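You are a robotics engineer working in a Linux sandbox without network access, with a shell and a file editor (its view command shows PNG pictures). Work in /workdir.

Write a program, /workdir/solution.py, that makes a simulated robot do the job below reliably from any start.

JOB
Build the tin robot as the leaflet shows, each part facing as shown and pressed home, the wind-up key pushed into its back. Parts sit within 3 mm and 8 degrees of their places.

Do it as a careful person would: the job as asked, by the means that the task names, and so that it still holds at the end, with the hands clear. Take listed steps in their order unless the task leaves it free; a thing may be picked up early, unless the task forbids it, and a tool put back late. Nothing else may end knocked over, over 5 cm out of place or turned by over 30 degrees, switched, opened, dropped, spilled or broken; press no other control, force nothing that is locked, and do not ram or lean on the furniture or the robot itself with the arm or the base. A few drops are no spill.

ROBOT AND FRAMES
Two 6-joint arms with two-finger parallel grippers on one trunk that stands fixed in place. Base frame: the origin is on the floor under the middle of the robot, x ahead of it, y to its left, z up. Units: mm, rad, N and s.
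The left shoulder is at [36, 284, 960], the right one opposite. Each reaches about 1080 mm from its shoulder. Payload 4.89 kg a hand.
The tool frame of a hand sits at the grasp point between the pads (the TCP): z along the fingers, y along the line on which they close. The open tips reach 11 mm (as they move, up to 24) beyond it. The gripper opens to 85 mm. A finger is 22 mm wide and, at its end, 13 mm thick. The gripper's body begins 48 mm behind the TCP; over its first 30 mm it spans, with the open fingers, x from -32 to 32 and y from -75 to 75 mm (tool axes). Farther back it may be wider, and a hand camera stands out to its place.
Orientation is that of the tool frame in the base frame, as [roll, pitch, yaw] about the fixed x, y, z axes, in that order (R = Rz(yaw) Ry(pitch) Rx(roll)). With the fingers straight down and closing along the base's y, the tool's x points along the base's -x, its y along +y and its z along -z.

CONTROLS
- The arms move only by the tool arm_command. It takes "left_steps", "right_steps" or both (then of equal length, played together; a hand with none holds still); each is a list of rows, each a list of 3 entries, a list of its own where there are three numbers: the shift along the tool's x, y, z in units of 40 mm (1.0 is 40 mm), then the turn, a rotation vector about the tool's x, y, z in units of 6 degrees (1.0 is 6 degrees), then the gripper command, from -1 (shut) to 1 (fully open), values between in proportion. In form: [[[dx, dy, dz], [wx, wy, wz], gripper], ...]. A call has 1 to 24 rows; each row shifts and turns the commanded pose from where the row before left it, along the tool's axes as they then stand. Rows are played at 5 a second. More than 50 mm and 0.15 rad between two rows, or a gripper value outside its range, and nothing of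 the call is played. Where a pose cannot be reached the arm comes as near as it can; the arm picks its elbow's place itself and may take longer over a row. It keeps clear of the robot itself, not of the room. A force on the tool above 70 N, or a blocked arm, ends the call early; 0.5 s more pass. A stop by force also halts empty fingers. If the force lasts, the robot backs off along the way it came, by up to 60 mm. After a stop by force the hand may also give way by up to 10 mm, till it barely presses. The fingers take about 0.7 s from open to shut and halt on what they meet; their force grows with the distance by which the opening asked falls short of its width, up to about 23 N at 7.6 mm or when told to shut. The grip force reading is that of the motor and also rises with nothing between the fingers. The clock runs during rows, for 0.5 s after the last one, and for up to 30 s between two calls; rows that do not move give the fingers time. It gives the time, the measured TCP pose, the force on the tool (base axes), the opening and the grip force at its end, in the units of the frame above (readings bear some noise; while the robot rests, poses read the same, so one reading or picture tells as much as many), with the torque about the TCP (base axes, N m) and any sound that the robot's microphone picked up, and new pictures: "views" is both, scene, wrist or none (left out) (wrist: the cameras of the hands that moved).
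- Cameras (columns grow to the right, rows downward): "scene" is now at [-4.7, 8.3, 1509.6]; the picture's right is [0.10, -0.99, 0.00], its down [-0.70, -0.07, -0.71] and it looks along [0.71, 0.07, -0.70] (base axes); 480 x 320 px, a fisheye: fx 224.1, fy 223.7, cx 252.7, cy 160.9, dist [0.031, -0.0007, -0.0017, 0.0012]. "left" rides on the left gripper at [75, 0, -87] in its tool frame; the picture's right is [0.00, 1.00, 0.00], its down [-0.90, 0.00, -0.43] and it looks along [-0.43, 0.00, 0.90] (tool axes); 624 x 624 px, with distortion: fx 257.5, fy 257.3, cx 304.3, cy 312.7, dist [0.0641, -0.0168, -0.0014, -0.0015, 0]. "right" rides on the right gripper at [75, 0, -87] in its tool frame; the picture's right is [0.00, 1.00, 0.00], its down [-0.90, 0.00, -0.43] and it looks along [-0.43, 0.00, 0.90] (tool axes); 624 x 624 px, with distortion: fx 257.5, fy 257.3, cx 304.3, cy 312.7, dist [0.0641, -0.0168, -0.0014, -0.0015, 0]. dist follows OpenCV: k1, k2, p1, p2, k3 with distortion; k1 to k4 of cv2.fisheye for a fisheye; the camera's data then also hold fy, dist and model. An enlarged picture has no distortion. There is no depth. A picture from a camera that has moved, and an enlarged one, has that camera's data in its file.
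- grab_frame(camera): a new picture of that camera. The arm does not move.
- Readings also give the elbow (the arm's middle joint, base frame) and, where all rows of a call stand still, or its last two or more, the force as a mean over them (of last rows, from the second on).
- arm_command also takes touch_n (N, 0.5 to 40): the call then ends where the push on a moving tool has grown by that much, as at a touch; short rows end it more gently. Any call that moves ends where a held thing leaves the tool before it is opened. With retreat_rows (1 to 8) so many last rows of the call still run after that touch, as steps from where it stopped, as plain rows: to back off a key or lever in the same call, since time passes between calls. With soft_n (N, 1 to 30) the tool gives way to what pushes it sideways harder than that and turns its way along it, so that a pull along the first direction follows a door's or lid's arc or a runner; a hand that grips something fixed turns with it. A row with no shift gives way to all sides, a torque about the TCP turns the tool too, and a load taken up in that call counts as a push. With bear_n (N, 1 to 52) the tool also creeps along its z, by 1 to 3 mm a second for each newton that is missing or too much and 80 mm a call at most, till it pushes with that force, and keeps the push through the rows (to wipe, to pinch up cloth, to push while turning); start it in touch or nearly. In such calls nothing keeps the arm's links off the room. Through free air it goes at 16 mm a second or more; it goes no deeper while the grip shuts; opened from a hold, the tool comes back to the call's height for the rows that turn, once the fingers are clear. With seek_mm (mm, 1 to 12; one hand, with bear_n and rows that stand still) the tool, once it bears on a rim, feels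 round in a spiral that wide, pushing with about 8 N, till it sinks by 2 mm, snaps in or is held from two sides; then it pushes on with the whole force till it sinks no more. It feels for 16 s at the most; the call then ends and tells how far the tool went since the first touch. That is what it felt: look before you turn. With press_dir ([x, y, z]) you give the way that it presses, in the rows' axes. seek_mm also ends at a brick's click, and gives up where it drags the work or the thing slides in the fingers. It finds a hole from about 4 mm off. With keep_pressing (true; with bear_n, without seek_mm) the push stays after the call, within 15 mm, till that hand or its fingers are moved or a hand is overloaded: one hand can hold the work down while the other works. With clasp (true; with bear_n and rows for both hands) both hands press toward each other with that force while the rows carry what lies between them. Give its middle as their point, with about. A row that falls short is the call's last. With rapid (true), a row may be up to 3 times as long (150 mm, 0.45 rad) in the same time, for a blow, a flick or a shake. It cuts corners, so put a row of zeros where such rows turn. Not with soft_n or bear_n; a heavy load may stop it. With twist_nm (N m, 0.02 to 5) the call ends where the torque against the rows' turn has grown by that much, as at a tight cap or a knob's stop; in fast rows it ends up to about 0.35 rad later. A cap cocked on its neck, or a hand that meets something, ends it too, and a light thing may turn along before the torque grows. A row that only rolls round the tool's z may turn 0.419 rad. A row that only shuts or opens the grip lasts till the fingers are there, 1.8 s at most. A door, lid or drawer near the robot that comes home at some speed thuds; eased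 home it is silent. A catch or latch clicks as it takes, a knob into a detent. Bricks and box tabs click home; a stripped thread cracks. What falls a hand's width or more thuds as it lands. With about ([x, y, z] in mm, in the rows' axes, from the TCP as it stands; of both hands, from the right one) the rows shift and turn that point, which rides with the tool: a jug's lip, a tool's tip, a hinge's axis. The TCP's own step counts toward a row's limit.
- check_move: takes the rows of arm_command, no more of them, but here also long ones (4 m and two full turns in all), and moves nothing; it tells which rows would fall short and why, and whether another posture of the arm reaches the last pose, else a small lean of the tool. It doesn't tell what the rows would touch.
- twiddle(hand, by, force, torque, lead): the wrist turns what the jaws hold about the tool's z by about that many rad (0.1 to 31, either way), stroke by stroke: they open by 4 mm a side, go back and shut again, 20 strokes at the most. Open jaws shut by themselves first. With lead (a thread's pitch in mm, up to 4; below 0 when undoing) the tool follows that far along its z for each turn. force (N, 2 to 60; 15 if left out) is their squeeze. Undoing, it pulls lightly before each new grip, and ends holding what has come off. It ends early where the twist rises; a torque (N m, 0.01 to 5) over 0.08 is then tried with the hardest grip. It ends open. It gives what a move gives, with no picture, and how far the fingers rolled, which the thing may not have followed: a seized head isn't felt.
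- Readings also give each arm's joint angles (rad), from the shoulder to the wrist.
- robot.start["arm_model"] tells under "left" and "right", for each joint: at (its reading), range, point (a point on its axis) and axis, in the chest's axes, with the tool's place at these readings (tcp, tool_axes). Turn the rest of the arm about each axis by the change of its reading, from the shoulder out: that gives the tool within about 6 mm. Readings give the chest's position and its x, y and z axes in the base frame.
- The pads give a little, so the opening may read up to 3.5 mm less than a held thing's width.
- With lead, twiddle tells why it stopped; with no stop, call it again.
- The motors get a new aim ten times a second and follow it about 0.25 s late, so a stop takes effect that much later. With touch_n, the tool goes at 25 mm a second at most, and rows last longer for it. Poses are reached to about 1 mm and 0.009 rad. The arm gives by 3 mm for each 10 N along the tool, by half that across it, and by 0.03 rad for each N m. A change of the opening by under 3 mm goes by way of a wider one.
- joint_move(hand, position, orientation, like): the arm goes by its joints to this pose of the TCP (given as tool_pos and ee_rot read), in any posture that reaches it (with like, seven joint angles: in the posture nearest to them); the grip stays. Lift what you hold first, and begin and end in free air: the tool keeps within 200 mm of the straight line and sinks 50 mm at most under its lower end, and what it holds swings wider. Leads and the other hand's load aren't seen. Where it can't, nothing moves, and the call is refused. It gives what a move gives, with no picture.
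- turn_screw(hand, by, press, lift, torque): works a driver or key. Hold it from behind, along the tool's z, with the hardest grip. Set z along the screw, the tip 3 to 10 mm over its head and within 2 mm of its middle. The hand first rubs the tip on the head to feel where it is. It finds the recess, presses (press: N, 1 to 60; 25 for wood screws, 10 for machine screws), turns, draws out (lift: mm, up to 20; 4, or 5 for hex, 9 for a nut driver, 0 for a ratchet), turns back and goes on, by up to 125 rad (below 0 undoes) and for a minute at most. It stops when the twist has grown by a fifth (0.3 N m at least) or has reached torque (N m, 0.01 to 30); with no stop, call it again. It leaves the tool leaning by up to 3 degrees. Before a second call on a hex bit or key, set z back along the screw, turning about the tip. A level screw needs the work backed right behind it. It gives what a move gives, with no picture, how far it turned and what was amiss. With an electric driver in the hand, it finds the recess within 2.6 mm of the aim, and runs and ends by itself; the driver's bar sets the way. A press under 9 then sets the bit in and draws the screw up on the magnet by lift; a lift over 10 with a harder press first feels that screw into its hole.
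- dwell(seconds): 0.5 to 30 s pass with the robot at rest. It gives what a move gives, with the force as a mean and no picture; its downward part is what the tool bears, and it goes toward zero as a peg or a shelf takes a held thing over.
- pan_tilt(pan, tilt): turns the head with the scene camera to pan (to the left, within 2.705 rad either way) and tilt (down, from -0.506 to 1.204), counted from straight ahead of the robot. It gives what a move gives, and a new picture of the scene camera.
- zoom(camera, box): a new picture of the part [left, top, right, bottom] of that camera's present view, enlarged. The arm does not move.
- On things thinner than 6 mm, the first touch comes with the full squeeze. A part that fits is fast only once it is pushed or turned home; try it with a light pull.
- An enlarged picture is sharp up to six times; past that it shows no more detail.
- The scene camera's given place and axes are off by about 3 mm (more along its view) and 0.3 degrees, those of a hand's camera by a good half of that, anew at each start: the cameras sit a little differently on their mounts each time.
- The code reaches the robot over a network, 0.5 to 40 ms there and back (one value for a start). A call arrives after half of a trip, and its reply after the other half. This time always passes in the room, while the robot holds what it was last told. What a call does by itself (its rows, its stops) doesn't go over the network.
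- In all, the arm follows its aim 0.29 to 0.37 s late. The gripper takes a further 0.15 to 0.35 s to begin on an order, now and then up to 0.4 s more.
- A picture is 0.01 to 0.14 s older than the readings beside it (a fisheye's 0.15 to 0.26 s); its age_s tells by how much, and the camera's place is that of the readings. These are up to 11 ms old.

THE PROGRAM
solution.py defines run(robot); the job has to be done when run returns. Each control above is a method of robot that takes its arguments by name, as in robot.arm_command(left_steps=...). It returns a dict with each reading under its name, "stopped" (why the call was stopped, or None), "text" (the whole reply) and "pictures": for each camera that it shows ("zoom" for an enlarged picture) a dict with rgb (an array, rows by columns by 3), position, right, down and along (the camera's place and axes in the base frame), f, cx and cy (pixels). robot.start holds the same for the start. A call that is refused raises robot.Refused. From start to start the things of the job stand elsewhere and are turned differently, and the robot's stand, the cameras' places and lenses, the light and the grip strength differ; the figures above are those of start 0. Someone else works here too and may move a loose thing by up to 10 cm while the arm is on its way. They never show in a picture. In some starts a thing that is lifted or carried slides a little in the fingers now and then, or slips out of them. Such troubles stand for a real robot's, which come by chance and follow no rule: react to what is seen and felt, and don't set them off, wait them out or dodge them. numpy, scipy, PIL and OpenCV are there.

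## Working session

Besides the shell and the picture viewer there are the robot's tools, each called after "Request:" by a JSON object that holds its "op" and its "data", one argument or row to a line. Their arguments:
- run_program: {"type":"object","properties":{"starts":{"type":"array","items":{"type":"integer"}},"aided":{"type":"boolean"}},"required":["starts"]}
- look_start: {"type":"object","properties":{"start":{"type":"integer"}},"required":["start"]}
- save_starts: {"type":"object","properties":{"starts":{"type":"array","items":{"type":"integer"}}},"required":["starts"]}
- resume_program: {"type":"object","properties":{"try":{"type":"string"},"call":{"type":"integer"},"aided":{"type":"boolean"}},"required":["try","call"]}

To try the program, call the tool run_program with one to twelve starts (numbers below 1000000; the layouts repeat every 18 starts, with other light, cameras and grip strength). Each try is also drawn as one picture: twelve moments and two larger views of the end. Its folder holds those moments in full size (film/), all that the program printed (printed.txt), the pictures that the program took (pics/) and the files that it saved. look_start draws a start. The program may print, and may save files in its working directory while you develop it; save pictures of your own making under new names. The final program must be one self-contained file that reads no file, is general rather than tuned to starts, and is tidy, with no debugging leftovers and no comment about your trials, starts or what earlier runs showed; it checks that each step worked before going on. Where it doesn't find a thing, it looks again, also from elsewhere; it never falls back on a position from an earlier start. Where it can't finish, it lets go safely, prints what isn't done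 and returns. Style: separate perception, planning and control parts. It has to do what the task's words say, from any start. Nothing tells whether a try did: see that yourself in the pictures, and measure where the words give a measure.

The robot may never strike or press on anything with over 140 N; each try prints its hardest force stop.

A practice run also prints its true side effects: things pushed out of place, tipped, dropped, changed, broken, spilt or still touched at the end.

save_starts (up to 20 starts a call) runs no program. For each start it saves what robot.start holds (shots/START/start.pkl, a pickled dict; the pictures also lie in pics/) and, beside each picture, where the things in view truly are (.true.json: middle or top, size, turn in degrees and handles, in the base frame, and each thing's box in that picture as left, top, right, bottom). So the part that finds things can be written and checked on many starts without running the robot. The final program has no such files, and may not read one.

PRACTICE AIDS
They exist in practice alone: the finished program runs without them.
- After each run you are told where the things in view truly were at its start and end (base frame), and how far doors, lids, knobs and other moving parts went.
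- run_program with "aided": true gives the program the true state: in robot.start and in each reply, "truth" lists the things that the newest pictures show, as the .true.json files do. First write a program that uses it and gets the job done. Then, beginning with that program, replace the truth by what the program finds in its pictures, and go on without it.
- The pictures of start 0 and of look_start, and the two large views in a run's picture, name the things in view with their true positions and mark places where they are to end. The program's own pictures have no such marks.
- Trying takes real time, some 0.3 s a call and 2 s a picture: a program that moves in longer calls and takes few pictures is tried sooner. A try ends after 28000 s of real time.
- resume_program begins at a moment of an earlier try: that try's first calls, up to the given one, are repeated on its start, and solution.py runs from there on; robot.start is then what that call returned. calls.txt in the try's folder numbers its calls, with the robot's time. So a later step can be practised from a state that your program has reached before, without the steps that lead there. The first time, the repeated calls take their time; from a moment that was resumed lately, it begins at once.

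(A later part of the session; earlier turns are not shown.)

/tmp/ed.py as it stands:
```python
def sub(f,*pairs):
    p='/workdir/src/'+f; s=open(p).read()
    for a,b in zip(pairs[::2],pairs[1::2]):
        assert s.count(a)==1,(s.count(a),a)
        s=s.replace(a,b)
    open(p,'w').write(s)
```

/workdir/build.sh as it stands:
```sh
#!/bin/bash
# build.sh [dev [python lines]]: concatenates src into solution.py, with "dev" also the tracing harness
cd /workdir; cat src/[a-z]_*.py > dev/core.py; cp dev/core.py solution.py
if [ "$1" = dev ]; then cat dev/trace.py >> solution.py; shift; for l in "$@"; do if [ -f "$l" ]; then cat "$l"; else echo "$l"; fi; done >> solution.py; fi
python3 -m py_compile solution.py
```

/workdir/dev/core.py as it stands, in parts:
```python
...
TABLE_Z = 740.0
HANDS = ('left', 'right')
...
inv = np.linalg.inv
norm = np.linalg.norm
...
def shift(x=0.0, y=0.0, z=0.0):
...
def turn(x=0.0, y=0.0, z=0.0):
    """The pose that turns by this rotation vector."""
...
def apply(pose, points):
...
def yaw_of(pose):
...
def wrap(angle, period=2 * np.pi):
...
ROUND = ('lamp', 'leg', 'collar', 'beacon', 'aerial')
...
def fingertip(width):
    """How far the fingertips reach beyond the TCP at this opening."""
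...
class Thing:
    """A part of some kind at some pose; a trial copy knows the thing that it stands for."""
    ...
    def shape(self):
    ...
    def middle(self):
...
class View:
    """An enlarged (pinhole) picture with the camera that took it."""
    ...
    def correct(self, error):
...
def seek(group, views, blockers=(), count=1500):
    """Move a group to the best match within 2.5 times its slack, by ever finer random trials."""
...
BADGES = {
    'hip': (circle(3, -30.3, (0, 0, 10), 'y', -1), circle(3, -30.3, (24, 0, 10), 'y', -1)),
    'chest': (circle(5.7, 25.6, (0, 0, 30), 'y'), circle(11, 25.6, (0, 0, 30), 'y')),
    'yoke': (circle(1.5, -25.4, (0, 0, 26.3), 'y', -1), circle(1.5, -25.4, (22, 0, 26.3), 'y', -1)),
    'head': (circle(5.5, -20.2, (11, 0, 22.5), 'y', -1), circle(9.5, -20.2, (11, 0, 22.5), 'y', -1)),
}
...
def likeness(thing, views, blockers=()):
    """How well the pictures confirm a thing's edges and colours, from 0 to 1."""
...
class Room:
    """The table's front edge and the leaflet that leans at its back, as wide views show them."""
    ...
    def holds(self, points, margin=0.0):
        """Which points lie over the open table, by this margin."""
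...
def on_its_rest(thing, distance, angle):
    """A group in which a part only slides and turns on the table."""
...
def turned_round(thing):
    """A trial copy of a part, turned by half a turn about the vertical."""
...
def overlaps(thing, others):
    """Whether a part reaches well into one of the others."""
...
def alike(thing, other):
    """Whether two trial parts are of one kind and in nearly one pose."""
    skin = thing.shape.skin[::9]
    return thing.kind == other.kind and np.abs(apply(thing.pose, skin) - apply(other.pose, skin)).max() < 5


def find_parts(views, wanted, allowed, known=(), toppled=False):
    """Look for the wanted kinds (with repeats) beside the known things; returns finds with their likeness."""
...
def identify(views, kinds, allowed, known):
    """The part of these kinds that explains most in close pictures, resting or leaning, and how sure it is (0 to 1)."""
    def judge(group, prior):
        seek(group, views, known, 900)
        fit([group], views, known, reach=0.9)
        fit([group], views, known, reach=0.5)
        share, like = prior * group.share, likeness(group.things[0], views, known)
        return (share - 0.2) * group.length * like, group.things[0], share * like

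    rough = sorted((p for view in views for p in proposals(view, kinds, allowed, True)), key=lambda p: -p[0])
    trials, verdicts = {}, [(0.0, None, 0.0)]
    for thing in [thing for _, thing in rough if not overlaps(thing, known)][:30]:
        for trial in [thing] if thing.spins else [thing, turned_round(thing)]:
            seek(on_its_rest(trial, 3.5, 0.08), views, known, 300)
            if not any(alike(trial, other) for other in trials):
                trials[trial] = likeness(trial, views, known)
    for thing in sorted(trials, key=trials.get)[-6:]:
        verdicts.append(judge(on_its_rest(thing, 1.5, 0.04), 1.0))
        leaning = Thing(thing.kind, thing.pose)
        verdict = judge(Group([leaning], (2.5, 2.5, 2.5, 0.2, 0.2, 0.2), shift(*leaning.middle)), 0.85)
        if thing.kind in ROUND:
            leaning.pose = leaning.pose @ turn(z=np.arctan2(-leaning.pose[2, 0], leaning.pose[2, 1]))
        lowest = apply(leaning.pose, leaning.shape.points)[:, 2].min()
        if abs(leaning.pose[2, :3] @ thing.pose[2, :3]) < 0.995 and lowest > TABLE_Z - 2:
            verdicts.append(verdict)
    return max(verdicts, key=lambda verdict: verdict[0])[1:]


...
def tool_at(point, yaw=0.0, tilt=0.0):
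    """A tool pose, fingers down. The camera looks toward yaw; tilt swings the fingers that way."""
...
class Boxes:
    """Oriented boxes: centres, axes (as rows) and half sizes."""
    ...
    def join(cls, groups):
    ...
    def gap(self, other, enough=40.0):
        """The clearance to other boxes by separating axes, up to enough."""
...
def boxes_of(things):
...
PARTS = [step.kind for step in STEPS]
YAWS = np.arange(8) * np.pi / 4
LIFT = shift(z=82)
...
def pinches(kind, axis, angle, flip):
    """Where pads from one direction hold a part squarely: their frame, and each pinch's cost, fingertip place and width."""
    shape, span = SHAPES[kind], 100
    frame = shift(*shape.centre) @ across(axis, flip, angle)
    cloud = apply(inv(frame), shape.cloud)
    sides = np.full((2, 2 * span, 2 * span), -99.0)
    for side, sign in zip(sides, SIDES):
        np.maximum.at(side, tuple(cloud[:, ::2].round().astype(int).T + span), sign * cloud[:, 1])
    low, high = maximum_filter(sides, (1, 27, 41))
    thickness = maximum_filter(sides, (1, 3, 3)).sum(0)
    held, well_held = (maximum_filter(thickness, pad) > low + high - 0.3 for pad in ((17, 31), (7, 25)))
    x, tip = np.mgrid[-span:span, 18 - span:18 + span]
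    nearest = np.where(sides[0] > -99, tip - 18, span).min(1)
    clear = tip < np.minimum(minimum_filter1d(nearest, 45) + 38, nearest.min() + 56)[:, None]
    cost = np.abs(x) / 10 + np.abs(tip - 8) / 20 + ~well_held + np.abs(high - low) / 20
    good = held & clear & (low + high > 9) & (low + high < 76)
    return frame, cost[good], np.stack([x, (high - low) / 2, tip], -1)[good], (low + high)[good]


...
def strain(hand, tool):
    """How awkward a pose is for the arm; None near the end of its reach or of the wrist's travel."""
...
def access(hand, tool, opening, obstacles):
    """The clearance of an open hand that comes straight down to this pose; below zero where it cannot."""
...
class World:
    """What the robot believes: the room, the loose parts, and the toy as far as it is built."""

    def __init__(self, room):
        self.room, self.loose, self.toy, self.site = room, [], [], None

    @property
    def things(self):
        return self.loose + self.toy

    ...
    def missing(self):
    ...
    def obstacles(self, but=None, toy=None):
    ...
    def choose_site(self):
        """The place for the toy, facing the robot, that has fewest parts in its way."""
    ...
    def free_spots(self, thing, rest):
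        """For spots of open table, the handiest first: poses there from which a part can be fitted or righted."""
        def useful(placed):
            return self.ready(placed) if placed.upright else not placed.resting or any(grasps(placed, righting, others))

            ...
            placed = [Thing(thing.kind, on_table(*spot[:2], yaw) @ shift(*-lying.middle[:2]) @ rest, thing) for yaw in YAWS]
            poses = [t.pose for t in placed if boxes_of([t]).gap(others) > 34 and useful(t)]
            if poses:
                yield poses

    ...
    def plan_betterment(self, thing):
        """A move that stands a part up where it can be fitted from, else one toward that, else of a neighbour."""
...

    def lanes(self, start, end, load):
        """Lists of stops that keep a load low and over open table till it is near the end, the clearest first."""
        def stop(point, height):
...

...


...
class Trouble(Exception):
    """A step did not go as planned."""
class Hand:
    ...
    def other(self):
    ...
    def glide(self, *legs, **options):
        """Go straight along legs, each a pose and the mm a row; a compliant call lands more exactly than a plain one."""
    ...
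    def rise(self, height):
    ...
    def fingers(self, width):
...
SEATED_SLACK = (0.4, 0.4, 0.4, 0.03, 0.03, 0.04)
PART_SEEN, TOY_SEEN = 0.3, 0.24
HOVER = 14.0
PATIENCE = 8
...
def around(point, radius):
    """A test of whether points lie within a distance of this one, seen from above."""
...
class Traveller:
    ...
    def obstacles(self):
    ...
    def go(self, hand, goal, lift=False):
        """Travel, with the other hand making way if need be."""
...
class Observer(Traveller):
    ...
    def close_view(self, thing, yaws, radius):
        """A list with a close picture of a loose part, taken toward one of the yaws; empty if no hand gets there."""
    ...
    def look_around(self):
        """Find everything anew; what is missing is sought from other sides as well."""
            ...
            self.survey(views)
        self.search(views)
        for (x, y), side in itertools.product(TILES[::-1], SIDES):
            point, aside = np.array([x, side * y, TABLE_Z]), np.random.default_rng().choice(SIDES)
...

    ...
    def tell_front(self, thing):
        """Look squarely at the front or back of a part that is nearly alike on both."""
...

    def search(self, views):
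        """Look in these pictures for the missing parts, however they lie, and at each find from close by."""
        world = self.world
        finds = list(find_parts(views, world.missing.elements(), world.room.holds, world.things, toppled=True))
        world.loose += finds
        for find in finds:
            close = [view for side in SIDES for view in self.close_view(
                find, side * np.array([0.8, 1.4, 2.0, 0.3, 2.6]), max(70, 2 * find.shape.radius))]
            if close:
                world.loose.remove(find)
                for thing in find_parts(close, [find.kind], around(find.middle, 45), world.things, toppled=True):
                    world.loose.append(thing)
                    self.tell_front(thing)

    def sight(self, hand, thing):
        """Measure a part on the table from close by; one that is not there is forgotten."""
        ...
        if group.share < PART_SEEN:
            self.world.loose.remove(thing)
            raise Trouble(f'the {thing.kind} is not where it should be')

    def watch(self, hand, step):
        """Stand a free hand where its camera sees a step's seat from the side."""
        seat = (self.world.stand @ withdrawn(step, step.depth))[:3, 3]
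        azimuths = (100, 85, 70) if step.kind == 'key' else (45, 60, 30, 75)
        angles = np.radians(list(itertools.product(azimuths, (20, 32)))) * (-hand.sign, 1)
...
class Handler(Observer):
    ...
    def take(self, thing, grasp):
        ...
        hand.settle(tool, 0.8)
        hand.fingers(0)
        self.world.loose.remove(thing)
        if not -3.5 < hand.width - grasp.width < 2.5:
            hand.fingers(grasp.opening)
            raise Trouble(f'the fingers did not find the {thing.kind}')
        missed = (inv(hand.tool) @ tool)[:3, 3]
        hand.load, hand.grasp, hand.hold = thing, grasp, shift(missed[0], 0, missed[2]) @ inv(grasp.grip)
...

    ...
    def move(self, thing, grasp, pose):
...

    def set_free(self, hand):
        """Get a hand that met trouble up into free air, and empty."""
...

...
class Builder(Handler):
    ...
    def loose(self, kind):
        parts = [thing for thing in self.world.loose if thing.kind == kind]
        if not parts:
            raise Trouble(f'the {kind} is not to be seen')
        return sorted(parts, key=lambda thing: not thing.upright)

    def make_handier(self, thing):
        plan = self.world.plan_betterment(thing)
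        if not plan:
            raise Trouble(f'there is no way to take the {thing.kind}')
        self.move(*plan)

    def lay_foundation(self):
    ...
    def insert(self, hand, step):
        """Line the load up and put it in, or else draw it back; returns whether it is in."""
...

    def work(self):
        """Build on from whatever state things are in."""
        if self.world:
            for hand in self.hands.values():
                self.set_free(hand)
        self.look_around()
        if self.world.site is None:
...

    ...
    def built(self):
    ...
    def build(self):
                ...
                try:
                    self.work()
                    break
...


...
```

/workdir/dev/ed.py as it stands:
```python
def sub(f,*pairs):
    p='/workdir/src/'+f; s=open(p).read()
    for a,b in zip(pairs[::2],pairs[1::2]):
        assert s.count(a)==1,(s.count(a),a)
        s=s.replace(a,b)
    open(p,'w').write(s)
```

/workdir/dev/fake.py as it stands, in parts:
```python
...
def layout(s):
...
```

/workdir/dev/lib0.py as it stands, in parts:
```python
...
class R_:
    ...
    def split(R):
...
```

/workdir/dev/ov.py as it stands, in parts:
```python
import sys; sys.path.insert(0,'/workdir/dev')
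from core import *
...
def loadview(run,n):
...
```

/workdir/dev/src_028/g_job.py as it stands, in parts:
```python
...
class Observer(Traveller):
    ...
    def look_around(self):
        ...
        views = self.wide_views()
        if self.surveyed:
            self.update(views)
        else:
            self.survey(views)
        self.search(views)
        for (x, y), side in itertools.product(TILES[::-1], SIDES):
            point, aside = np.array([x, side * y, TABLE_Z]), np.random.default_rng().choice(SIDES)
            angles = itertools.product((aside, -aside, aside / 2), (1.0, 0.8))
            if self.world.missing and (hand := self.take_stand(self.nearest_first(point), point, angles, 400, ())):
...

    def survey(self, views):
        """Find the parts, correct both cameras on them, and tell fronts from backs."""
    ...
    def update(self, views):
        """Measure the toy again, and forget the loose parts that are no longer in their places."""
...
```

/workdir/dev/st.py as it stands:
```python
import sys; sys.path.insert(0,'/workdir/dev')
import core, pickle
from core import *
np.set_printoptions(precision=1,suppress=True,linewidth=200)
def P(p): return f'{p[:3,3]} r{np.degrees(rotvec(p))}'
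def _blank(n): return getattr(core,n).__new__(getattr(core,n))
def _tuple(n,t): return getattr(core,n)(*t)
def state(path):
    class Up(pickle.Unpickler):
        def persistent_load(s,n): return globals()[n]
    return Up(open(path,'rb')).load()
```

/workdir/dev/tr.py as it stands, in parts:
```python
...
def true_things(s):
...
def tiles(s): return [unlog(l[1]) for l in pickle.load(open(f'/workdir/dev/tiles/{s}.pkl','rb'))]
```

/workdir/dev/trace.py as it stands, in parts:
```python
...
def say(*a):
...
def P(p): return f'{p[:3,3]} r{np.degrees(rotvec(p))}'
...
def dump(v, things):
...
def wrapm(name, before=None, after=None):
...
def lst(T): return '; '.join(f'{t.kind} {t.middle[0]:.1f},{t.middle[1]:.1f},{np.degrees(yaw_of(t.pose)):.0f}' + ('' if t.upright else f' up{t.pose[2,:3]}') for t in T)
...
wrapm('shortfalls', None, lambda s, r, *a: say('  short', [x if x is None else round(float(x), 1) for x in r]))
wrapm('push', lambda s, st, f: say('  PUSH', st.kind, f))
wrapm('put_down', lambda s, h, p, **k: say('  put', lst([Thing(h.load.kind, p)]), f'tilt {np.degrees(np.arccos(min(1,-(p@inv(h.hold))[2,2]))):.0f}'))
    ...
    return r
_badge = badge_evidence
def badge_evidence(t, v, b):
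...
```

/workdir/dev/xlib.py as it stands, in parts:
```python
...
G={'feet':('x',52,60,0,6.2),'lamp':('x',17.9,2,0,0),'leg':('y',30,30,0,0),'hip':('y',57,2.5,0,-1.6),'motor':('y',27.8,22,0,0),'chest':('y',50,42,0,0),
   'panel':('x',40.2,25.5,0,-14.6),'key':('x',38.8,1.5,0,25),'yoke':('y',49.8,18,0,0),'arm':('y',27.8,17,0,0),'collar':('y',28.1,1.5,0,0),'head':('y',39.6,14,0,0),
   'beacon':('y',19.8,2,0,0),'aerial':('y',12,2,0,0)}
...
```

```bash
cd /workdir; cat > /tmp/e1.py <<'EOF'
import sys; sys.path.insert(0,'/workdir/dev')
from ed import sub
sub('c_find.py', """    trials, verdicts = {}, [(0.0, None, 0.0)]
    for thing in [thing for _, thing in rough if not overlaps(thing, known)][:30]:
        for trial in [thing] if thing.spins else [thing, turned_round(thing)]:
            seek(on_its_rest(trial, 3.5, 0.08), views, known, 300)
            if not any(alike(trial, other) for other in trials):
                trials[trial] = likeness(trial, views, known)
    for thing in sorted(trials, key=trials.get)[-6:]:
        verdicts.append(judge(on_its_rest(thing, 1.5, 0.04), 1.0))
""", """    seeds = (seed for _, thing in rough if not overlaps(thing, known) for seed in (thing, turned_round(thing)))
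    trials, verdicts = {}, [(0.0, None, 0.0)]
    for seed in itertools.islice((seed for seed in seeds if not any(alike(seed, other) for other in trials)), 40):
        seek(on_its_rest(seed, 3.5, 0.08), views, known, 300)
        if not any(alike(seed, other) for other in trials):
            trials[seed] = likeness(seed, views, known)
    for thing in sorted(trials, key=trials.get)[-6:]:
        verdicts.append(judge(on_its_rest(thing, 1.5, 0.04), 1.0 if thing.upright else 0.95))
""", "shift(*leaning.middle)), 0.85)", "shift(*leaning.middle)), 0.82)",
"""    skin = thing.shape.skin[::9]
    return thing.kind == other.kind and np.abs(apply(thing.pose, skin) - apply(other.pose, skin)).max() < 5
""", """    points = [(0, 0, 0), (0, 0, thing.shape.high[2])] if thing.kind in ROUND else thing.shape.skin[::9]
    return thing.kind == other.kind and np.abs(apply(thing.pose, points) - apply(other.pose, points)).max() < 5
""")
sub('e_grasp.py', "+ ~well_held +", "+ 3 * ~well_held +",
"""        self.room, self.loose, self.toy, self.site = room, [], [], None
""", """        self.room, self.site = room, None
        self.loose, self.toy, self.hunches = [], [], []
""",
'''the room, the loose parts, and the toy as far as it is built."""''', '''the room, the loose parts, the toy as far as it is built, and unproven finds."""''',
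"""            poses = [t.pose for t in placed if boxes_of([t]).gap(others) > 34 and useful(t)]
""", """            poses = [t.pose for t in placed if boxes_of([t]).gap(others, 80) > (34 if lying.resting else 60) and useful(t)]
""",
'''    def lanes(self''', '''    def plan_nudge(self, thing):
        """A hand, and the poses between which its shut fingers push a part toward open table; or None."""
        others, skin = self.obstacles(thing), apply(thing.pose, thing.shape.skin)
        centre, random, options = apply(thing.pose, thing.shape.centre), np.random.default_rng(), []
        centre[2] = max(centre[2] - 6, TABLE_Z + 3)
        for heading in np.arange(16) * np.pi / 8 + random.random():
            lane = shift(*centre) @ turn(z=heading) @ shift(y=random.uniform(-0.25, 0.25) * thing.shape.radius)
            local, pushed = apply(inv(lane), skin), Thing(thing.kind, shift(*35 * lane[:3, 0]) @ thing.pose)
            struck = local[(np.abs(local[:, 1]) < 9) & (local[:, 2] > 0), 0]
            if not len(struck) or not self.room.holds(pushed.middle, thing.shape.radius + 20):
                continue
            tips = apply(lane, [(local[:, 0].min() - 26, 0, 0), (struck.min() + 12, 0, 0)])
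            for hand, yaw, tilt in itertools.product(HANDS, YAWS, (0, 0.35, 0.7)):
                start, end = (tool_at(tip, yaw, tilt) @ shift(z=-fingertip(0)) for tip in tips + (0, 0, 11 * np.sin(tilt)))
                if access(hand, start, 0, Boxes.join([others, boxes_of([thing])])) > 5 and access(hand, end, 0, others) > 3:
                    cost = strain(hand, end) + 3 * tilt - boxes_of([pushed]).gap(others) / 8 + 2 * lane[0, 0]
                    options.append((cost, hand, start, end))
        return min(options, key=lambda option: option[0])[1:] if options else None

    def lanes(self''')
s=open('/workdir/src/g_job.py').read(); a=s.index('    def search(self'); b=s.index('    def sight(')
s=s[:a]+'''    def search(self, views):
        """Look in these pictures for the missing parts, however they lie, and at each find from all round."""
        world = self.world
        for find in find_parts(views, world.missing.elements(), world.room.holds, world.things + world.hunches, toppled=True):
            close = [view for yaws in SIDE_YAWS for view in self.close_view(find, yaws, max(75, 2 * find.shape.radius))]
            thing, sureness = identify(close, sorted(world.missing), around(find.middle, 55), world.things)
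            if sureness > PART_KNOWN:
                world.loose.append(thing)
                self.tell_front(thing)
            else:
                world.hunches.append(find)

'''+s[b:]
open('/workdir/src/g_job.py','w').write(s)
sub('g_job.py', """PART_SEEN, TOY_SEEN = 0.3, 0.24
""", """PART_SEEN, TOY_SEEN, PART_KNOWN = 0.3, 0.24, 0.17
SIDE_YAWS = ((2.3, 1.9, 1.5), (0.8, 1.2, 0.3), (-0.8, -1.2, -0.3), (-2.3, -1.9, -1.5))
""",
"""        self.search(views)
        for (x, y)""", """        self.world.hunches.clear()
        for _ in range(2):
            self.search(views)
        for (x, y)""",
"""        hand.fingers(0)
        self.world.loose.remove(thing)
        if not -3.5 < hand.width - grasp.width < 2.5:
            hand.fingers(grasp.opening)
            raise Trouble(f'the fingers did not find the {thing.kind}')
""", """        self.world.loose.remove(thing)
        for width in (grasp.width - 10, 0) if grasp.width > 30 else (0,):
            hand.fingers(width)
            if not -3.5 < hand.width - grasp.width < 2.5:
                hand.fingers(grasp.opening)
                raise Trouble(f'the fingers did not find the {thing.kind}')
""",
'''    def set_free(self''', '''    def nudge(self, thing):
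        """Push a part that cannot be taken, or made out, a little aside, and look how it lies then."""
        plan = self.world.plan_nudge(thing)
        if not plan:
            raise Trouble(f'there is no way to get at the {thing.kind}')
        name, start, end = plan
        hand = self.hands[name]
        hand.fingers(0)
        self.go(hand, LIFT @ start)
        if not hand.glide((shift(z=LIFT[2, 3] - 8) @ start, 12), (start, 5), touch_n=4):
            hand.glide((end, 5), touch_n=8)
        hand.rise(LIFT[2, 3])
        self.world.loose = [other for other in self.world.loose if other is not thing]
        self.look_around()

    def set_free(self''',
"""        parts = [thing for thing in self.world.loose if thing.kind == kind]
        if not parts:
            raise Trouble(f'the {kind} is not to be seen')
        return sorted(parts, key=lambda thing: not thing.upright)

    def make_handier(self, thing):
        plan = self.world.plan_betterment(thing)
        if not plan:
            raise Trouble(f'there is no way to take the {thing.kind}')
        self.move(*plan)
""", """        \"\"\"The loose parts of a kind, upright ones first; with none, something that may be one is nudged.\"\"\"
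        for hunch in [hunch for hunch in self.world.hunches if hunch.kind == kind][:1]:
            if not any(thing.kind == kind for thing in self.world.loose):
                self.nudge(hunch)
        parts = [thing for thing in self.world.loose if thing.kind == kind]
        if not parts:
            raise Trouble(f'the {kind} is not to be seen')
        return sorted(parts, key=lambda thing: not thing.upright)

    def make_handier(self, thing):
        if plan := self.world.plan_betterment(thing):
            self.move(*plan)
        else:
            self.nudge(thing)
""",
'''    def work(self):
        """Build on from whatever state things are in."""
        if self.world:
            for hand in self.hands.values():
                self.set_free(hand)
''', '''    def work(self, mistrust):
        """Build on from whatever state things are in; with mistrust, the next part is made out anew."""
        if self.world:
            for hand in self.hands.values():
                self.set_free(hand)
            if mistrust:
                self.world.loose = [thing for thing in self.world.loose if thing.kind not in PARTS[self.built:][:1]]
''', "self.work()", "self.work(mistrust=troubles[self.built] > 1)")
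EOF
python3 /tmp/e1.py; ./build.sh; cat dev/fake.py dev/standup.py; cat > dev/t_survey.py <<'EOF'
"""Detector on the 18 layouts; with a seed, under changed exposure, cast, blur and grain."""
import sys; sys.path.insert(0,"/workdir/dev")
from tr import *
import core
from ov import loadview
def vary(V,seed):
    R=np.random.default_rng(seed); out=[]; P={}
    for c in HANDS:
        med=np.median([np.median(v.rgb[...,0]) for v in V if v.camera==c])
        P[c]=((R.choice([R.uniform(110,200),R.uniform(235,290)])/med if med<245 else 1)*R.uniform(0.94,1.06,3),R.uniform(0.01,1.2),R.uniform(0,4))
    for v in V:
        g,b,n=P[v.camera]; rgb=(cv2.GaussianBlur(v.rgb*g,(0,0),b)+cv2.GaussianBlur(R.normal(size=v.rgb.shape),(0,0),1)*3*n).clip(0,255).astype(np.uint8); G=v.given
        out.append(View(dict(rgb=rgb,cx=v.centre[0],cy=v.centre[1],position=G[:3,3],right=G[:3,0],down=G[:3,1],along=G[:3,2],f=v.given_focal),v.camera,np.zeros(7),v.hands))
    return out,' '.join(f'{P[c][0][0]:.2f}' for c in HANDS)
for s in eval(sys.argv[1]):
    if isinstance(s,str): V=[loadview('/workdir/runs/'+s,n)[1] for n in range(8)]; [v.correct(np.zeros(7)) for v in V]; s=int(s.split('start')[1])
    else: V=tiles(s)
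    T=true_things(s); tag=''
    if len(sys.argv)>2: V,tag=vary(V,int(sys.argv[2])*100+s)
    t0=time.process_time(); R=Room(V); F=find_parts(V,PARTS,R.holds); out=[]
    for f,sc in F.items():
        ts=[t for t in T if t.kind==f.kind]; d=min([norm(t.middle-f.middle) for t in ts]+[999])
        if d>8:
            near=min(T,key=lambda t:norm(t.middle-f.middle))
            if len(ts)==PARTS.count(f.kind) or norm((near.middle-f.middle)[:2])<25: out.append(f'BAD {f.kind} {sc:.2f} {f.middle[:2].round()} near {near.kind} {norm(near.middle-f.middle):.0f}')
            elif sc<0.65: out.append(f'?{f.kind} {sc:.2f}')
        elif f.kind not in ROUND:
            t=min(ts,key=lambda t:norm(t.middle-f.middle)); a=np.degrees(wrap(yaw_of(f.pose)-yaw_of(t.pose),np.pi if f.kind in ('motor',*BADGES) else 2*np.pi))
            if abs(a)>6: out.append(f'YAW {f.kind} {a:.0f} {sc:.2f}')
    miss=list(PARTS); [miss.remove(f.kind) for f in F]
    print(s,tag,f'{time.process_time()-t0:.0f}s front {R.front:.0f} leaflet {R.leaflet[:2,3].round()} miss',miss,'weak',[(f.kind,round(float(F[f]),2)) for f in sorted(F,key=F.get)[:2]],out,flush=True)
EOF
(python3 dev/t_survey.py "['028_start5',*range(9)]" > /tmp/o1.txt 2>&1 & python3 dev/t_survey.py "range(9,18)" > /tmp/o2.txt 2>&1; wait); cat /tmp/o1.txt /tmp/o2.txt
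```

```text
"""Kinematic stand-in: tests planning and routes with perfect perception."""
import sys; sys.path.insert(0,'/workdir/dev')
from st import *
import time, traceback, io
TOPPLE=float(sys.argv[2]) if len(sys.argv)>2 else 0
class Fake:
    class Refused(Exception): pass
    def __init__(s):
        s.tool={'left':tool_at((620,184,1088)),'right':tool_at((588,-310,1100))}; s.w={'left':85.,'right':85.}; s.t=0; s.calls=0; s.pics=0; s.notes=[]; s.start=s.reply(); s.start['pictures']={'left':None,'right':None}
    def reply(s,stopped=None,text=''):
        d=dict(time=s.t,stopped=stopped,text=text)
        for h in HANDS: d[h+'_tool_pos']=s.tool[h][:3,3].copy(); d[h+'_ee_rot']=Rotation.from_matrix(s.tool[h][:3,:3]).as_euler('xyz'); d[h+'_grip_width']=s.w[h]; d[h+'_ft_force']=np.zeros(3)
        return d
    def dwell(s,seconds): s.t+=seconds; return s.reply()
    def arm_command(s,left_steps=None,right_steps=None,**o):
        s.calls+=1; n=len(left_steps or right_steps); assert 1<=n<=24; s.t+=0.5+0.2*n
        for h,rows in(('left',left_steps),('right',right_steps)):
            for d,w,g in rows or ():
                assert norm(d)*40<=50 and norm(w)*np.radians(6)<=0.15 and -1<=g<=1,(norm(d)*40,norm(w)*np.radians(6))
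                s.tool[h]=s.tool[h]@shift(*np.array(d)*40)@turn(*np.array(w)*np.radians(6))
                if not solve_arm(h,s.tool[h]): s.notes.append(f'unreachable {h} {s.tool[h][:3,3]}')
                want=(g+1)*42.5
                if want==0: s.w[h]=s.closing
                else: s.w[h]=want
        if 'soft_n' not in o and 'bear_n' not in o and len(rows or [0])==2: s.t+=0.9
        return s.reply(text='heard: snap' if 'bear_n' in o else '')
def room_of(front,L):
    R=Room.__new__(Room); R.front=front; R.leaflet=L; half,height=LEAFLET_SIZE[0]/2+20,LEAFLET_SIZE[1]
    R.boxes=Boxes.join([Boxes.of([((-3,120),(-half,half),(-60,height+5))]).at(L@turn(y=LEAFLET_LEAN)),Boxes.of([((20,220),(-half,half),(0,30))]).at(L)]); return R
def layout(s):
    if s<18:
        F,front,L=pickle.load(open(f'/workdir/dev/tiles/found{s}.pkl','rb')); w=World(room_of(front,L)); w.loose=[Thing(k,p) for k,p,_ in F]; return w
    r=np.random.default_rng(s); front=r.choice([535,585,635]); R=room_of(front,on_table(front+r.uniform(390,460),r.uniform(-140,140),r.uniform(-.17,.17))); T=[]; cy=r.uniform(-120,120)
    for k in PARTS:
        while 1:
            t=Thing(k,on_table(r.uniform(front+20,front+420),cy+r.uniform(-380,380),r.uniform(-3.14,3.14))); pts=apply(t.pose,t.shape.skin)
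            if R.holds(pts,10).all() and boxes_of([t]).gap(R.boxes)>25 and boxes_of([t]).gap(boxes_of(T))>22 and min(norm(t.middle[:2]-(60,y)) for y in(420,-420))<1025: T.append(t); break
    w=World(R); w.loose=T; return w
class B(Builder):
    def pic(s,n): s.body.robot.pics+=n
    def look_around(s):
        s.wide_views()
        if s.world: s.body.robot.notes.append('look_around'); return
        s.world=layout(s.n)
        for h in s.hands.values():
            if len(s.circle(h))<3: s.body.robot.notes.append('few calib views')
        for t in s.world.loose: s.tell_front(t)
        if TOPPLE:
            r=np.random.default_rng(s.n)
            for t in s.world.loose:
                if r.random()<TOPPLE and t.kind not in('feet','hip','key'):
                    R=[x for x in rests(t.kind)[1:] if x[2,2]>-.3 or t.kind in('lamp','beacon','motor','head')]; x=R[r.integers(len(R))]
                    c=Thing(t.kind,on_table(*t.middle[:2],r.uniform(0,6.28))@shift(*-apply(x,t.shape.middle)[:2])@x)
                    if boxes_of([c]).gap(s.world.obstacles(t))>0: t.pose=c.pose
    def sight(s,*a,**k): s.pic(1); return True
    def line_up(s,hand,step):
        s.pic(2); o=hand.other; eye=o.tool@CAMERA_IN_TOOL; l=apply(inv(eye),(s.world.toy[0].pose@step.seat)[:3,3])
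        if not(200<l[2]<400 and norm(l[:2])<130): s.body.robot.notes.append(f'no watcher {step.kind}')
    def shortfalls(s,v,k): return [0.]*len(k)
    def take(s,t,g): s.body.robot.closing=g.width; s.takes+=1; return super().take(t,g)
    def park(s,h): s.parks+=1; return super().park(h)
def look(s,p,r): s.body.robot.pics+=1
Hand.look=look; core.polish=lambda *a:1; core.badge_evidence=lambda t,*a: float(t.pose is not None and not hasattr(t,"flip")); _tr=core.turned_round
def tr(t): x=_tr(t); x.flip=1; return x
core.turned_round=tr
if __name__=='__main__':
  for n in eval(sys.argv[1]):
    r=Fake(); b=B(r); b.n=n; b.parks=b.takes=0; t=time.process_time()
    out=io.StringIO()
    try:
        with contextlib.redirect_stdout(out): b.build()
    except Exception: print(traceback.format_exc()[-700:])
    print(n,'parts',len(b.world.toy),f't {r.t:.0f} calls {r.calls} pics {r.pics} takes {b.takes} parks {b.parks} cpu {time.process_time()-t:.0f}',r.notes[:4],set(l for l in out.getvalue().split('\n') if l and 'nothing' not in l) or '',flush=True)
import sys; sys.path.insert(0,'/workdir/dev'); KS=sys.argv[1:] ; sys.argv=sys.argv[:1]+['0']
from fake import *
for kind in KS or SHAPES:
    for i,rest in enumerate(rests(kind)):
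        if i==0: continue
        out=[]
        for x,y,yaw in ((760,250,0),(760,250,1.6),(850,-200,2.4),(680,-300,4),(900,60,5.3)):
            w=World(room_of(585,on_table(1040,0))); w.site=on_table(715,0,-np.pi/2); w.toy=toy_at(w.site,max(1,PARTS.index(kind)))
            t=Thing(kind,on_table(x,y,yaw)@shift(*-apply(rest,SHAPES[kind].middle)[:2])@rest); w.loose=[t]; seq=''
            for m in range(5):
                if t.upright and w.ready(t): break
                plan=w.plan_betterment(t)
                if not plan: seq+='X'; break
                t.pose=plan[2]; seq+='%x'%np.argmax([r[2,:3]@t.pose[2,:3] for r in rests(kind)])
            out.append(seq)
        print(kind,i,np.round(rest[2,:3],2).tolist(),out,flush=True)
5  15s front 586 leaflet [1020.  -21.] miss [] weak [('lamp', 0.59), ('collar', 0.6)] []
0  11s front 634 leaflet [1030.    0.] miss [] weak [('motor', 0.65), ('leg', 0.69)] []
1  11s front 542 leaflet [982.   0.] miss [] weak [('leg', 0.55), ('leg', 0.6)] []
2  11s front 634 leaflet [1085. -126.] miss [] weak [('leg', 0.64), ('leg', 0.66)] []
3  11s front 634 leaflet [1056.   42.] miss [] weak [('collar', 0.6), ('yoke', 0.63)] []
4  11s front 583 leaflet [1024.  -21.] miss [] weak [('yoke', 0.69), ('key', 0.69)] []
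5  12s front 586 leaflet [1026.  -21.] miss [] weak [('leg', 0.61), ('lamp', 0.63)] []
6  11s front 586 leaflet [959.  42.] miss [] weak [('leg', 0.61), ('leg', 0.63)] []
7  9s front 543 leaflet [1001.  -63.] miss [] weak [('leg', 0.65), ('panel', 0.69)] []
8  14s front 583 leaflet [1037.  -42.] miss [] weak [('leg', 0.65), ('leg', 0.69)] []
9  13s front 583 leaflet [1030.  147.] miss [] weak [('leg', 0.66), ('yoke', 0.67)] []
10  11s front 586 leaflet [1029. -105.] miss [] weak [('leg', 0.66), ('leg', 0.67)] []
11  13s front 633 leaflet [1070.   42.] miss [] weak [('leg', 0.65), ('leg', 0.67)] []
12  11s front 586 leaflet [1033.  -63.] miss [] weak [('leg', 0.69), ('yoke', 0.72)] []
13  13s front 586 leaflet [1025.   84.] miss [] weak [('feet', 0.63), ('yoke', 0.64)] []
14  12s front 585 leaflet [1010.  126.] miss [] weak [('leg', 0.62), ('leg', 0.64)] []
15  10s front 543 leaflet [961.  21.] miss [] weak [('leg', 0.66), ('leg', 0.7)] []
16  14s front 583 leaflet [1047.  -84.] miss [] weak [('motor', 0.59), ('feet', 0.66)] []
17  12s front 583 leaflet [1040.   21.] miss [] weak [('collar', 0.52), ('feet', 0.69)] []
```

```bash
cd /workdir; sed -i 's/if want==0: s.w\[h\]=s.closing/if want==0 or abs(want-s.closing+10)<1e-6: s.w[h]=s.closing/; s/s.t=0; s.calls=0;/s.t=0; s.closing=0; s.calls=0;/' dev/fake.py; (python3 dev/t_survey.py "range(18)" 1 > /tmp/o1.txt 2>&1 & python3 dev/t_survey.py "range(18)" 2 > /tmp/o2.txt 2>&1; wait); cat /tmp/o1.txt /tmp/o2.txt
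```

```text
0 1.04 1.02 14s front 634 leaflet [1033.    0.] miss [] weak [('leg', 0.62), ('motor', 0.63)] []
1 1.19 1.94 14s front 542 leaflet [982.   0.] miss [] weak [('leg', 0.51), ('leg', 0.53)] []
2 0.67 1.44 12s front 634 leaflet [1087. -126.] miss [] weak [('leg', 0.54), ('panel', 0.59)] []
3 1.31 1.09 11s front 634 leaflet [1056.   42.] miss ['collar'] weak [('leg', 0.63), ('lamp', 0.64)] []
4 0.91 0.87 12s front 583 leaflet [1027.  -21.] miss [] weak [('key', 0.64), ('yoke', 0.66)] []
5 1.22 0.93 13s front 586 leaflet [1026.  -21.] miss ['head'] weak [('leg', 0.61), ('lamp', 0.61)] ['?aerial 0.64', '?aerial 0.63', 'BAD lamp 0.61 [687. 211.] near head 39']
6 1.32 0.74 10s front 586 leaflet [959.  42.] miss [] weak [('leg', 0.61), ('leg', 0.61)] []
7 1.29 1.52 11s front 543 leaflet [998. -63.] miss [] weak [('leg', 0.52), ('panel', 0.59)] []
8 1.04 0.69 13s front 583 leaflet [1037.  -42.] miss [] weak [('leg', 0.62), ('leg', 0.66)] []
9 0.88 1.91 15s front 583 leaflet [1030.  147.] miss [] weak [('motor', 0.53), ('panel', 0.57)] []
10 1.13 1.62 11s front 586 leaflet [1029. -105.] miss [] weak [('leg', 0.6), ('leg', 0.64)] []
11 1.67 1.63 13s front 634 leaflet [1070.   42.] miss [] weak [('leg', 0.58), ('lamp', 0.64)] []
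12 1.36 1.49 13s front 586 leaflet [1032.  -63.] miss [] weak [('head', 0.51), ('leg', 0.57)] []
13 1.27 0.61 14s front 586 leaflet [1025.   84.] miss [] weak [('lamp', 0.57), ('feet', 0.62)] []
14 1.00 1.02 13s front 585 leaflet [1010.  126.] miss [] weak [('leg', 0.59), ('leg', 0.61)] []
15 1.00 1.44 9s front 543 leaflet [967.  21.] miss [] weak [('leg', 0.63), ('leg', 0.65)] []
16 0.76 1.34 17s front 583 leaflet [1047.  -84.] miss ['feet'] weak [('motor', 0.53), ('leg', 0.57)] ['BAD panel 0.63 [ 748. -153.] near feet 41']
17 1.03 1.54 11s front 583 leaflet [1041.   21.] miss ['collar'] weak [('feet', 0.63), ('motor', 0.65)] []
0 0.97 0.64 14s front 634 leaflet [1033.    0.] miss [] weak [('motor', 0.61), ('leg', 0.62)] []
1 1.61 1.44 16s front 542 leaflet [982.   0.] miss ['leg'] weak [('leg', 0.63), ('panel', 0.67)] []
2 0.80 1.70 12s front 634 leaflet [1085. -126.] miss [] weak [('leg', 0.55), ('leg', 0.59)] []
3 1.25 1.06 11s front 634 leaflet [1056.   42.] miss ['collar'] weak [('yoke', 0.63), ('leg', 0.65)] []
4 0.78 1.50 13s front 583 leaflet [1024.  -21.] miss [] weak [('leg', 0.6), ('motor', 0.62)] []
5 0.78 1.70 23s front 586 leaflet [1020.  -21.] miss ['leg', 'leg', 'key'] weak [('panel', 0.55), ('collar', 0.57)] ['?aerial 0.64', 'BAD lamp 0.61 [ 822. -290.] near key 30', 'BAD panel 0.55 [1018.   83.] near lamp 171']
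6 1.22 1.54 12s front 586 leaflet [960.  42.] miss [] weak [('leg', 0.51), ('leg', 0.61)] []
7 1.27 1.62 12s front 543 leaflet [1001.  -63.] miss [] weak [('leg', 0.54), ('panel', 0.54)] ['?aerial 0.58', 'BAD panel 0.54 [1027.  111.] near yoke 139']
8 1.05 1.62 15s front 583 leaflet [1035.  -21.] miss [] weak [('lamp', 0.55), ('lamp', 0.57)] []
9 0.72 1.64 12s front 583 leaflet [1030.  147.] miss [] weak [('leg', 0.58), ('leg', 0.59)] []
10 1.61 1.11 11s front 586 leaflet [1028. -105.] miss [] weak [('leg', 0.58), ('leg', 0.62)] []
11 1.74 0.82 13s front 634 leaflet [1070.   42.] miss ['lamp'] weak [('leg', 0.52), ('leg', 0.58)] ['BAD leg 0.52 [1078.  117.] near chest 173']
12 0.86 0.78 11s front 586 leaflet [1033.  -63.] miss [] weak [('leg', 0.54), ('leg', 0.62)] []
13 0.86 0.76 13s front 586 leaflet [1025.   84.] miss [] weak [('feet', 0.62), ('yoke', 0.62)] []
14 0.69 0.87 14s front 585 leaflet [1010.  126.] miss [] weak [('leg', 0.53), ('leg', 0.56)] []
15 1.38 1.44 12s front 543 leaflet [967.  21.] miss [] weak [('leg', 0.56), ('leg', 0.59)] []
16 1.12 0.58 19s front 583 leaflet [1047.  -84.] miss [] weak [('leg', 0.51), ('motor', 0.53)] []
17 1.56 1.38 11s front 583 leaflet [1040.   21.] miss ['hip', 'collar'] weak [('leg', 0.6), ('feet', 0.67)] ['BAD panel 0.73 [717.  81.] near hip 16', 'BAD leg 0.60 [692.  86.] near hip 19']
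```

```bash
cd /workdir; cat > /tmp/e1.py <<'EOF'
import sys; sys.path.insert(0,'/workdir/dev')
from ed import sub
sub('g_job.py', """        if self.surveyed:
            self.update(views)
        else:
            self.survey(views)
        self.world.hunches.clear()
        for _ in range(2):
            self.search(views)
""", """        if not self.surveyed:
            self.survey(views)
        self.update(views)
        for contest in (False, True, False):
            self.search(views, contest)
""",
"""        world = self.world
        if len(world.toy) == 1:
""", """        world = self.world
        world.hunches.clear()
        if len(world.toy) == 1:
""",
'''    def search(self, views):
        """Look in these pictures for the missing parts, however they lie, and at each find from all round."""
        world = self.world
        for find in find_parts(views, world.missing.elements(), world.room.holds, world.things + world.hunches, toppled=True):
            close = [view for yaws in SIDE_YAWS for view in self.close_view(find, yaws, max(75, 2 * find.shape.radius))]
''', '''    def search(self, views, contest=False):
        """Look for the missing parts, if asked also where loose ones are believed to be, and at each find from all round."""
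        world = self.world
        known = world.toy + world.hunches + ([] if contest else world.loose)
        for find in find_parts(views, world.missing.elements(), world.room.holds, known, toppled=True):
            world.loose = [thing for thing in world.loose if not overlaps(find, [thing])]
            close = [view for yaws in SIDE_YAWS for view in self.close_view(find, yaws, max(75, 2 * find.shape.radius))]
''')
sub('../dev/trace.py', "_badge = badge_evidence", """_ident = identify
def identify(views, kinds, allowed, known):
    t0 = time.process_time(); t, s = _ident(views, kinds, allowed, known)
    say('  ident', kinds, [v.n for v in views], lst([t]) if t else None, round(float(s), 2), f'{time.process_time()-t0:.0f}s')
    for v in views: dump(v, [t] if t else [])
    return t, s
_badge = badge_evidence""", "wrapm('push',", "wrapm('nudge', lambda s, t: say('  NUDGE', lst([t])))\nwrapm('push',")
EOF
python3 /tmp/e1.py; ./build.sh; cat > dev/t_nudge.py <<'EOF'
import sys; sys.path.insert(0,'/workdir/dev'); sys.argv=sys.argv[:1]+['0']
from fake import *
for n in range(0,18,3):
    w=layout(n); w.choose_site(); out=[]; t0=time.process_time()
    for t in w.loose:
        p=w.plan_nudge(t)
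        if not p: out.append(f'{t.kind}{t.middle[:2].round()}')
    print(n,out,f'{(time.process_time()-t0)/18:.1f}s each',flush=True)
EOF
(python3 dev/t_nudge.py > /tmp/o1.txt 2>&1 & timeout 550 python3 dev/fake.py "range(12)" 0.15 > /tmp/o2.txt 2>&1; wait); cat /tmp/o1.txt /tmp/o2.txt
```

```text
0 ['collar[916.  72.]'] 0.9s each
3 ['beacon[932.  62.]'] 0.9s each
6 [] 1.0s each
9 [] 0.9s each
12 [] 1.1s each
15 [] 1.2s each
0 parts 18 t 839 calls 338 pics 117 takes 28 parks 9 cpu 12 [] 
1 parts 18 t 741 calls 302 pics 110 takes 25 parks 9 cpu 11 [] 
2 parts 18 t 795 calls 315 pics 112 takes 27 parks 5 cpu 14 [] 
3 parts 18 t 788 calls 323 pics 116 takes 27 parks 6 cpu 11 [] 
4 parts 18 t 685 calls 281 pics 105 takes 23 parks 9 cpu 9 [] 
5 parts 18 t 827 calls 330 pics 117 takes 28 parks 9 cpu 14 [] 
6 parts 18 t 671 calls 275 pics 110 takes 21 parks 6 cpu 7 ['look_around'] 
7 parts 18 t 702 calls 279 pics 106 takes 23 parks 9 cpu 10 [] 
8 parts 18 t 645 calls 274 pics 104 takes 23 parks 3 cpu 11 [] 
9 parts 18 t 746 calls 309 pics 112 takes 26 parks 8 cpu 10 [] 
10 parts 18 t 744 calls 302 pics 110 takes 25 parks 9 cpu 8 [] 
11 parts 18 t 790 calls 322 pics 115 takes 27 parks 6 cpu 7 [] 
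```

```bash
cd /workdir; ./build.sh dev "INJECT=0.7" "TIME_CAP=3200" dev/inject.py; rm -rf dev/src_029; cp -r src dev/src_029
```

```text
(no output)
```

Request:
{"op": "run_program", "data": {
  "starts": [7,8]
}}

```text
start 7: the program ran to its end; ended at 1613 s after 720 calls; force stops 0; side effects: tr chest on the floor; picture: runs/029_start7/film.png
truly, at the start (base frame, mm): robot foot unit middle [669.0, -95.0, 781.0], turned 67.0 degrees; ribbed leg middle [798.0, 33.0, 767.0], turned 43.0 degrees; ribbed leg middle [590.0, 16.0, 767.0], turned 135.0 degrees; clockwork motor middle [815.0, -52.0, 762.0], turned -39.0 degrees; dial panel middle [598.0, -308.0, 761.0], turned 17.0 degrees; wind-up key middle [723.0, -383.0, 747.0], turned 38.0 degrees; neck collar middle [561.0, -208.0, 744.0], turned -150.0 degrees; toe lamp middle [721.0, -275.0, 747.0], turned 75.0 degrees; toe lamp middle [937.0, -137.0, 747.0], turned 2.0 degrees; hip block middle [732.0, 183.0, 752.0], turned 53.0 degrees; chest shell middle [576.0, 190.0, 771.0], turned -104.0 degrees; shoulder yoke middle [895.0, 66.0, 765.0], turned 92.0 degrees; claw arm middle [654.0, 322.0, 752.0], turned 71.0 degrees; claw arm middle [864.0, -305.0, 752.0], turned -96.0 degrees; robot head middle [788.0, -128.0, 761.0], turned 116.0 degrees; head beacon middle [661.0, -215.0, 749.0], turned 178.0 degrees
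truly, at the end (base frame, mm): robot foot unit middle [661.0, -1.0, 781.0], turned -90.0 degrees; ribbed leg middle [667.0, -23.0, 783.0], turned -14.0 degrees; ribbed leg middle [668.0, 21.0, 783.0], turned 60.0 degrees; clockwork motor middle [667.0, -1.0, 848.0], turned -90.0 degrees; dial panel middle [598.0, -308.0, 761.0], turned 17.0 degrees; wind-up key middle [723.0, -383.0, 747.0], turned 38.0 degrees; neck collar middle [561.0, -208.0, 744.0], turned -150.0 degrees; toe lamp middle [636.0, -22.0, 763.0], turned -46.0 degrees; toe lamp middle [636.0, 22.0, 763.0], turned -20.0 degrees; hip block middle [666.0, -1.0, 822.0], turned -91.0 degrees; chest shell middle [554.0, 187.0, 31.0], turned -107.0 degrees; shoulder yoke middle [895.0, 66.0, 765.0], turned 92.0 degrees; claw arm middle [654.0, 322.0, 752.0], turned 71.0 degrees; claw arm middle [864.0, -305.0, 752.0], turned -96.0 degrees; robot head middle [788.0, -128.0, 761.0], turned 116.0 degrees; head beacon middle [661.0, -215.0, 749.0], turned 178.0 degrees
Trouble: the aerial slipped.
Trouble: the aerial slipped.
Trouble: the feet slipped.
Trouble: the lamp slipped.
Trouble: the lamp slipped.
Trouble: the leg slipped.
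Trouble: the leg slipped.
Trouble: the hip slipped.
Trouble: the chest slipped.
Trouble: the chest is not to be seen.
Trouble: the chest is not to be seen.
Trouble: the chest is not to be seen.
Trouble: the chest is not to be seen.
Trouble: the chest is not to be seen.
Trouble: the chest is not to be seen.
Trouble: the chest is not to be seen.
Not fitted: chest, panel, key, yoke, arm, arm, collar, head, beacon, aerial, aerial.
Fitted, but not known to be home: nothing.
parts 7 time 1613.1 calls 720 cpu 384

start 8: the program ran to its end; ended at 3094 s after 1264 calls; force stops 0; side effects: none; picture: runs/029_start8/film.png
truly, at the start (base frame, mm): robot foot unit middle [929.0, 41.0, 781.0], turned -88.0 degrees; ribbed leg middle [711.0, 199.0, 767.0], turned 32.0 degrees; ribbed leg middle [755.0, 23.0, 767.0], turned -31.0 degrees; clockwork motor middle [671.0, -347.0, 762.0], turned 36.0 degrees; dial panel middle [886.0, -356.0, 761.0], turned 106.0 degrees; wind-up key middle [709.0, -92.0, 747.0], turned 179.0 degrees; neck collar middle [629.0, -58.0, 744.0], turned 79.0 degrees; toe lamp middle [732.0, -217.0, 747.0], turned 65.0 degrees; toe lamp middle [727.0, -160.0, 747.0], turned 176.0 degrees; hip block middle [633.0, 222.0, 752.0], turned 84.0 degrees; chest shell middle [782.0, 285.0, 771.0], turned 8.0 degrees; shoulder yoke middle [878.0, 255.0, 765.0], turned 100.0 degrees; claw arm middle [922.0, 402.0, 752.0], turned -84.0 degrees; claw arm middle [785.0, -173.0, 752.0], turned 175.0 degrees; robot head middle [837.0, -51.0, 761.0], turned 34.0 degrees; head beacon middle [855.0, -268.0, 749.0], turned 63.0 degrees
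truly, at the end (base frame, mm): robot foot unit middle [729.0, 44.0, 781.0], turned -91.0 degrees; ribbed leg middle [734.0, 22.0, 783.0], turned -69.0 degrees; ribbed leg middle [735.0, 66.0, 783.0], turned 89.0 degrees; dial panel middle [702.0, 45.0, 859.0], turned 89.0 degrees; wind-up key middle [760.0, 44.0, 855.0], turned -91.0 degrees; neck collar middle [735.0, 44.0, 901.0], turned 160.0 degrees; toe lamp middle [703.0, 23.0, 763.0], turned 108.0 degrees; toe lamp middle [704.0, 67.0, 763.0], turned -119.0 degrees; hip block middle [733.0, 44.0, 822.0], turned -91.0 degrees; chest shell middle [731.0, 44.0, 857.0], turned -92.0 degrees; shoulder yoke middle [735.0, 44.0, 892.0], turned -91.0 degrees; claw arm middle [710.0, 97.0, 884.0], turned -92.0 degrees; claw arm middle [708.0, -7.0, 884.0], turned -91.0 degrees; robot head middle [735.0, 44.0, 927.0], turned -91.0 degrees; head beacon middle [735.0, 45.0, 951.0], turned 23.0 degrees; aerial middle [720.0, 197.0, 746.0], turned -168.0 degrees
Trouble: the leg is not where it should be.
Trouble: the leg slipped.
Trouble: the feet slipped.
Trouble: the lamp slipped.
Trouble: the lamp slipped.
Trouble: the leg slipped.
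Trouble: the hip slipped.
Trouble: the motor slipped.
Trouble: the chest slipped.
Trouble: the aerial slipped.
Trouble: the panel slipped.
Trouble: the yoke slipped.
Trouble: the arm slipped.
Trouble: the arm slipped.
Trouble: the collar slipped.
Trouble: the head slipped.
Trouble: the beacon slipped.
Trouble: the aerial slipped.
Trouble: the fingers did not find the aerial.
Trouble: the fingers did not find the aerial.
Trouble: the fingers did not find the aerial.
Trouble: the fingers did not find the aerial.
Trouble: the fingers did not find the aerial.
Trouble: the fingers did not find the aerial.
Trouble: the fingers did not find the aerial.
Trouble: the fingers did not find the aerial.
Not fitted: aerial.
Fitted, but not known to be home: nothing.
parts 17 time 3094.3 calls 1264 cpu 965
```

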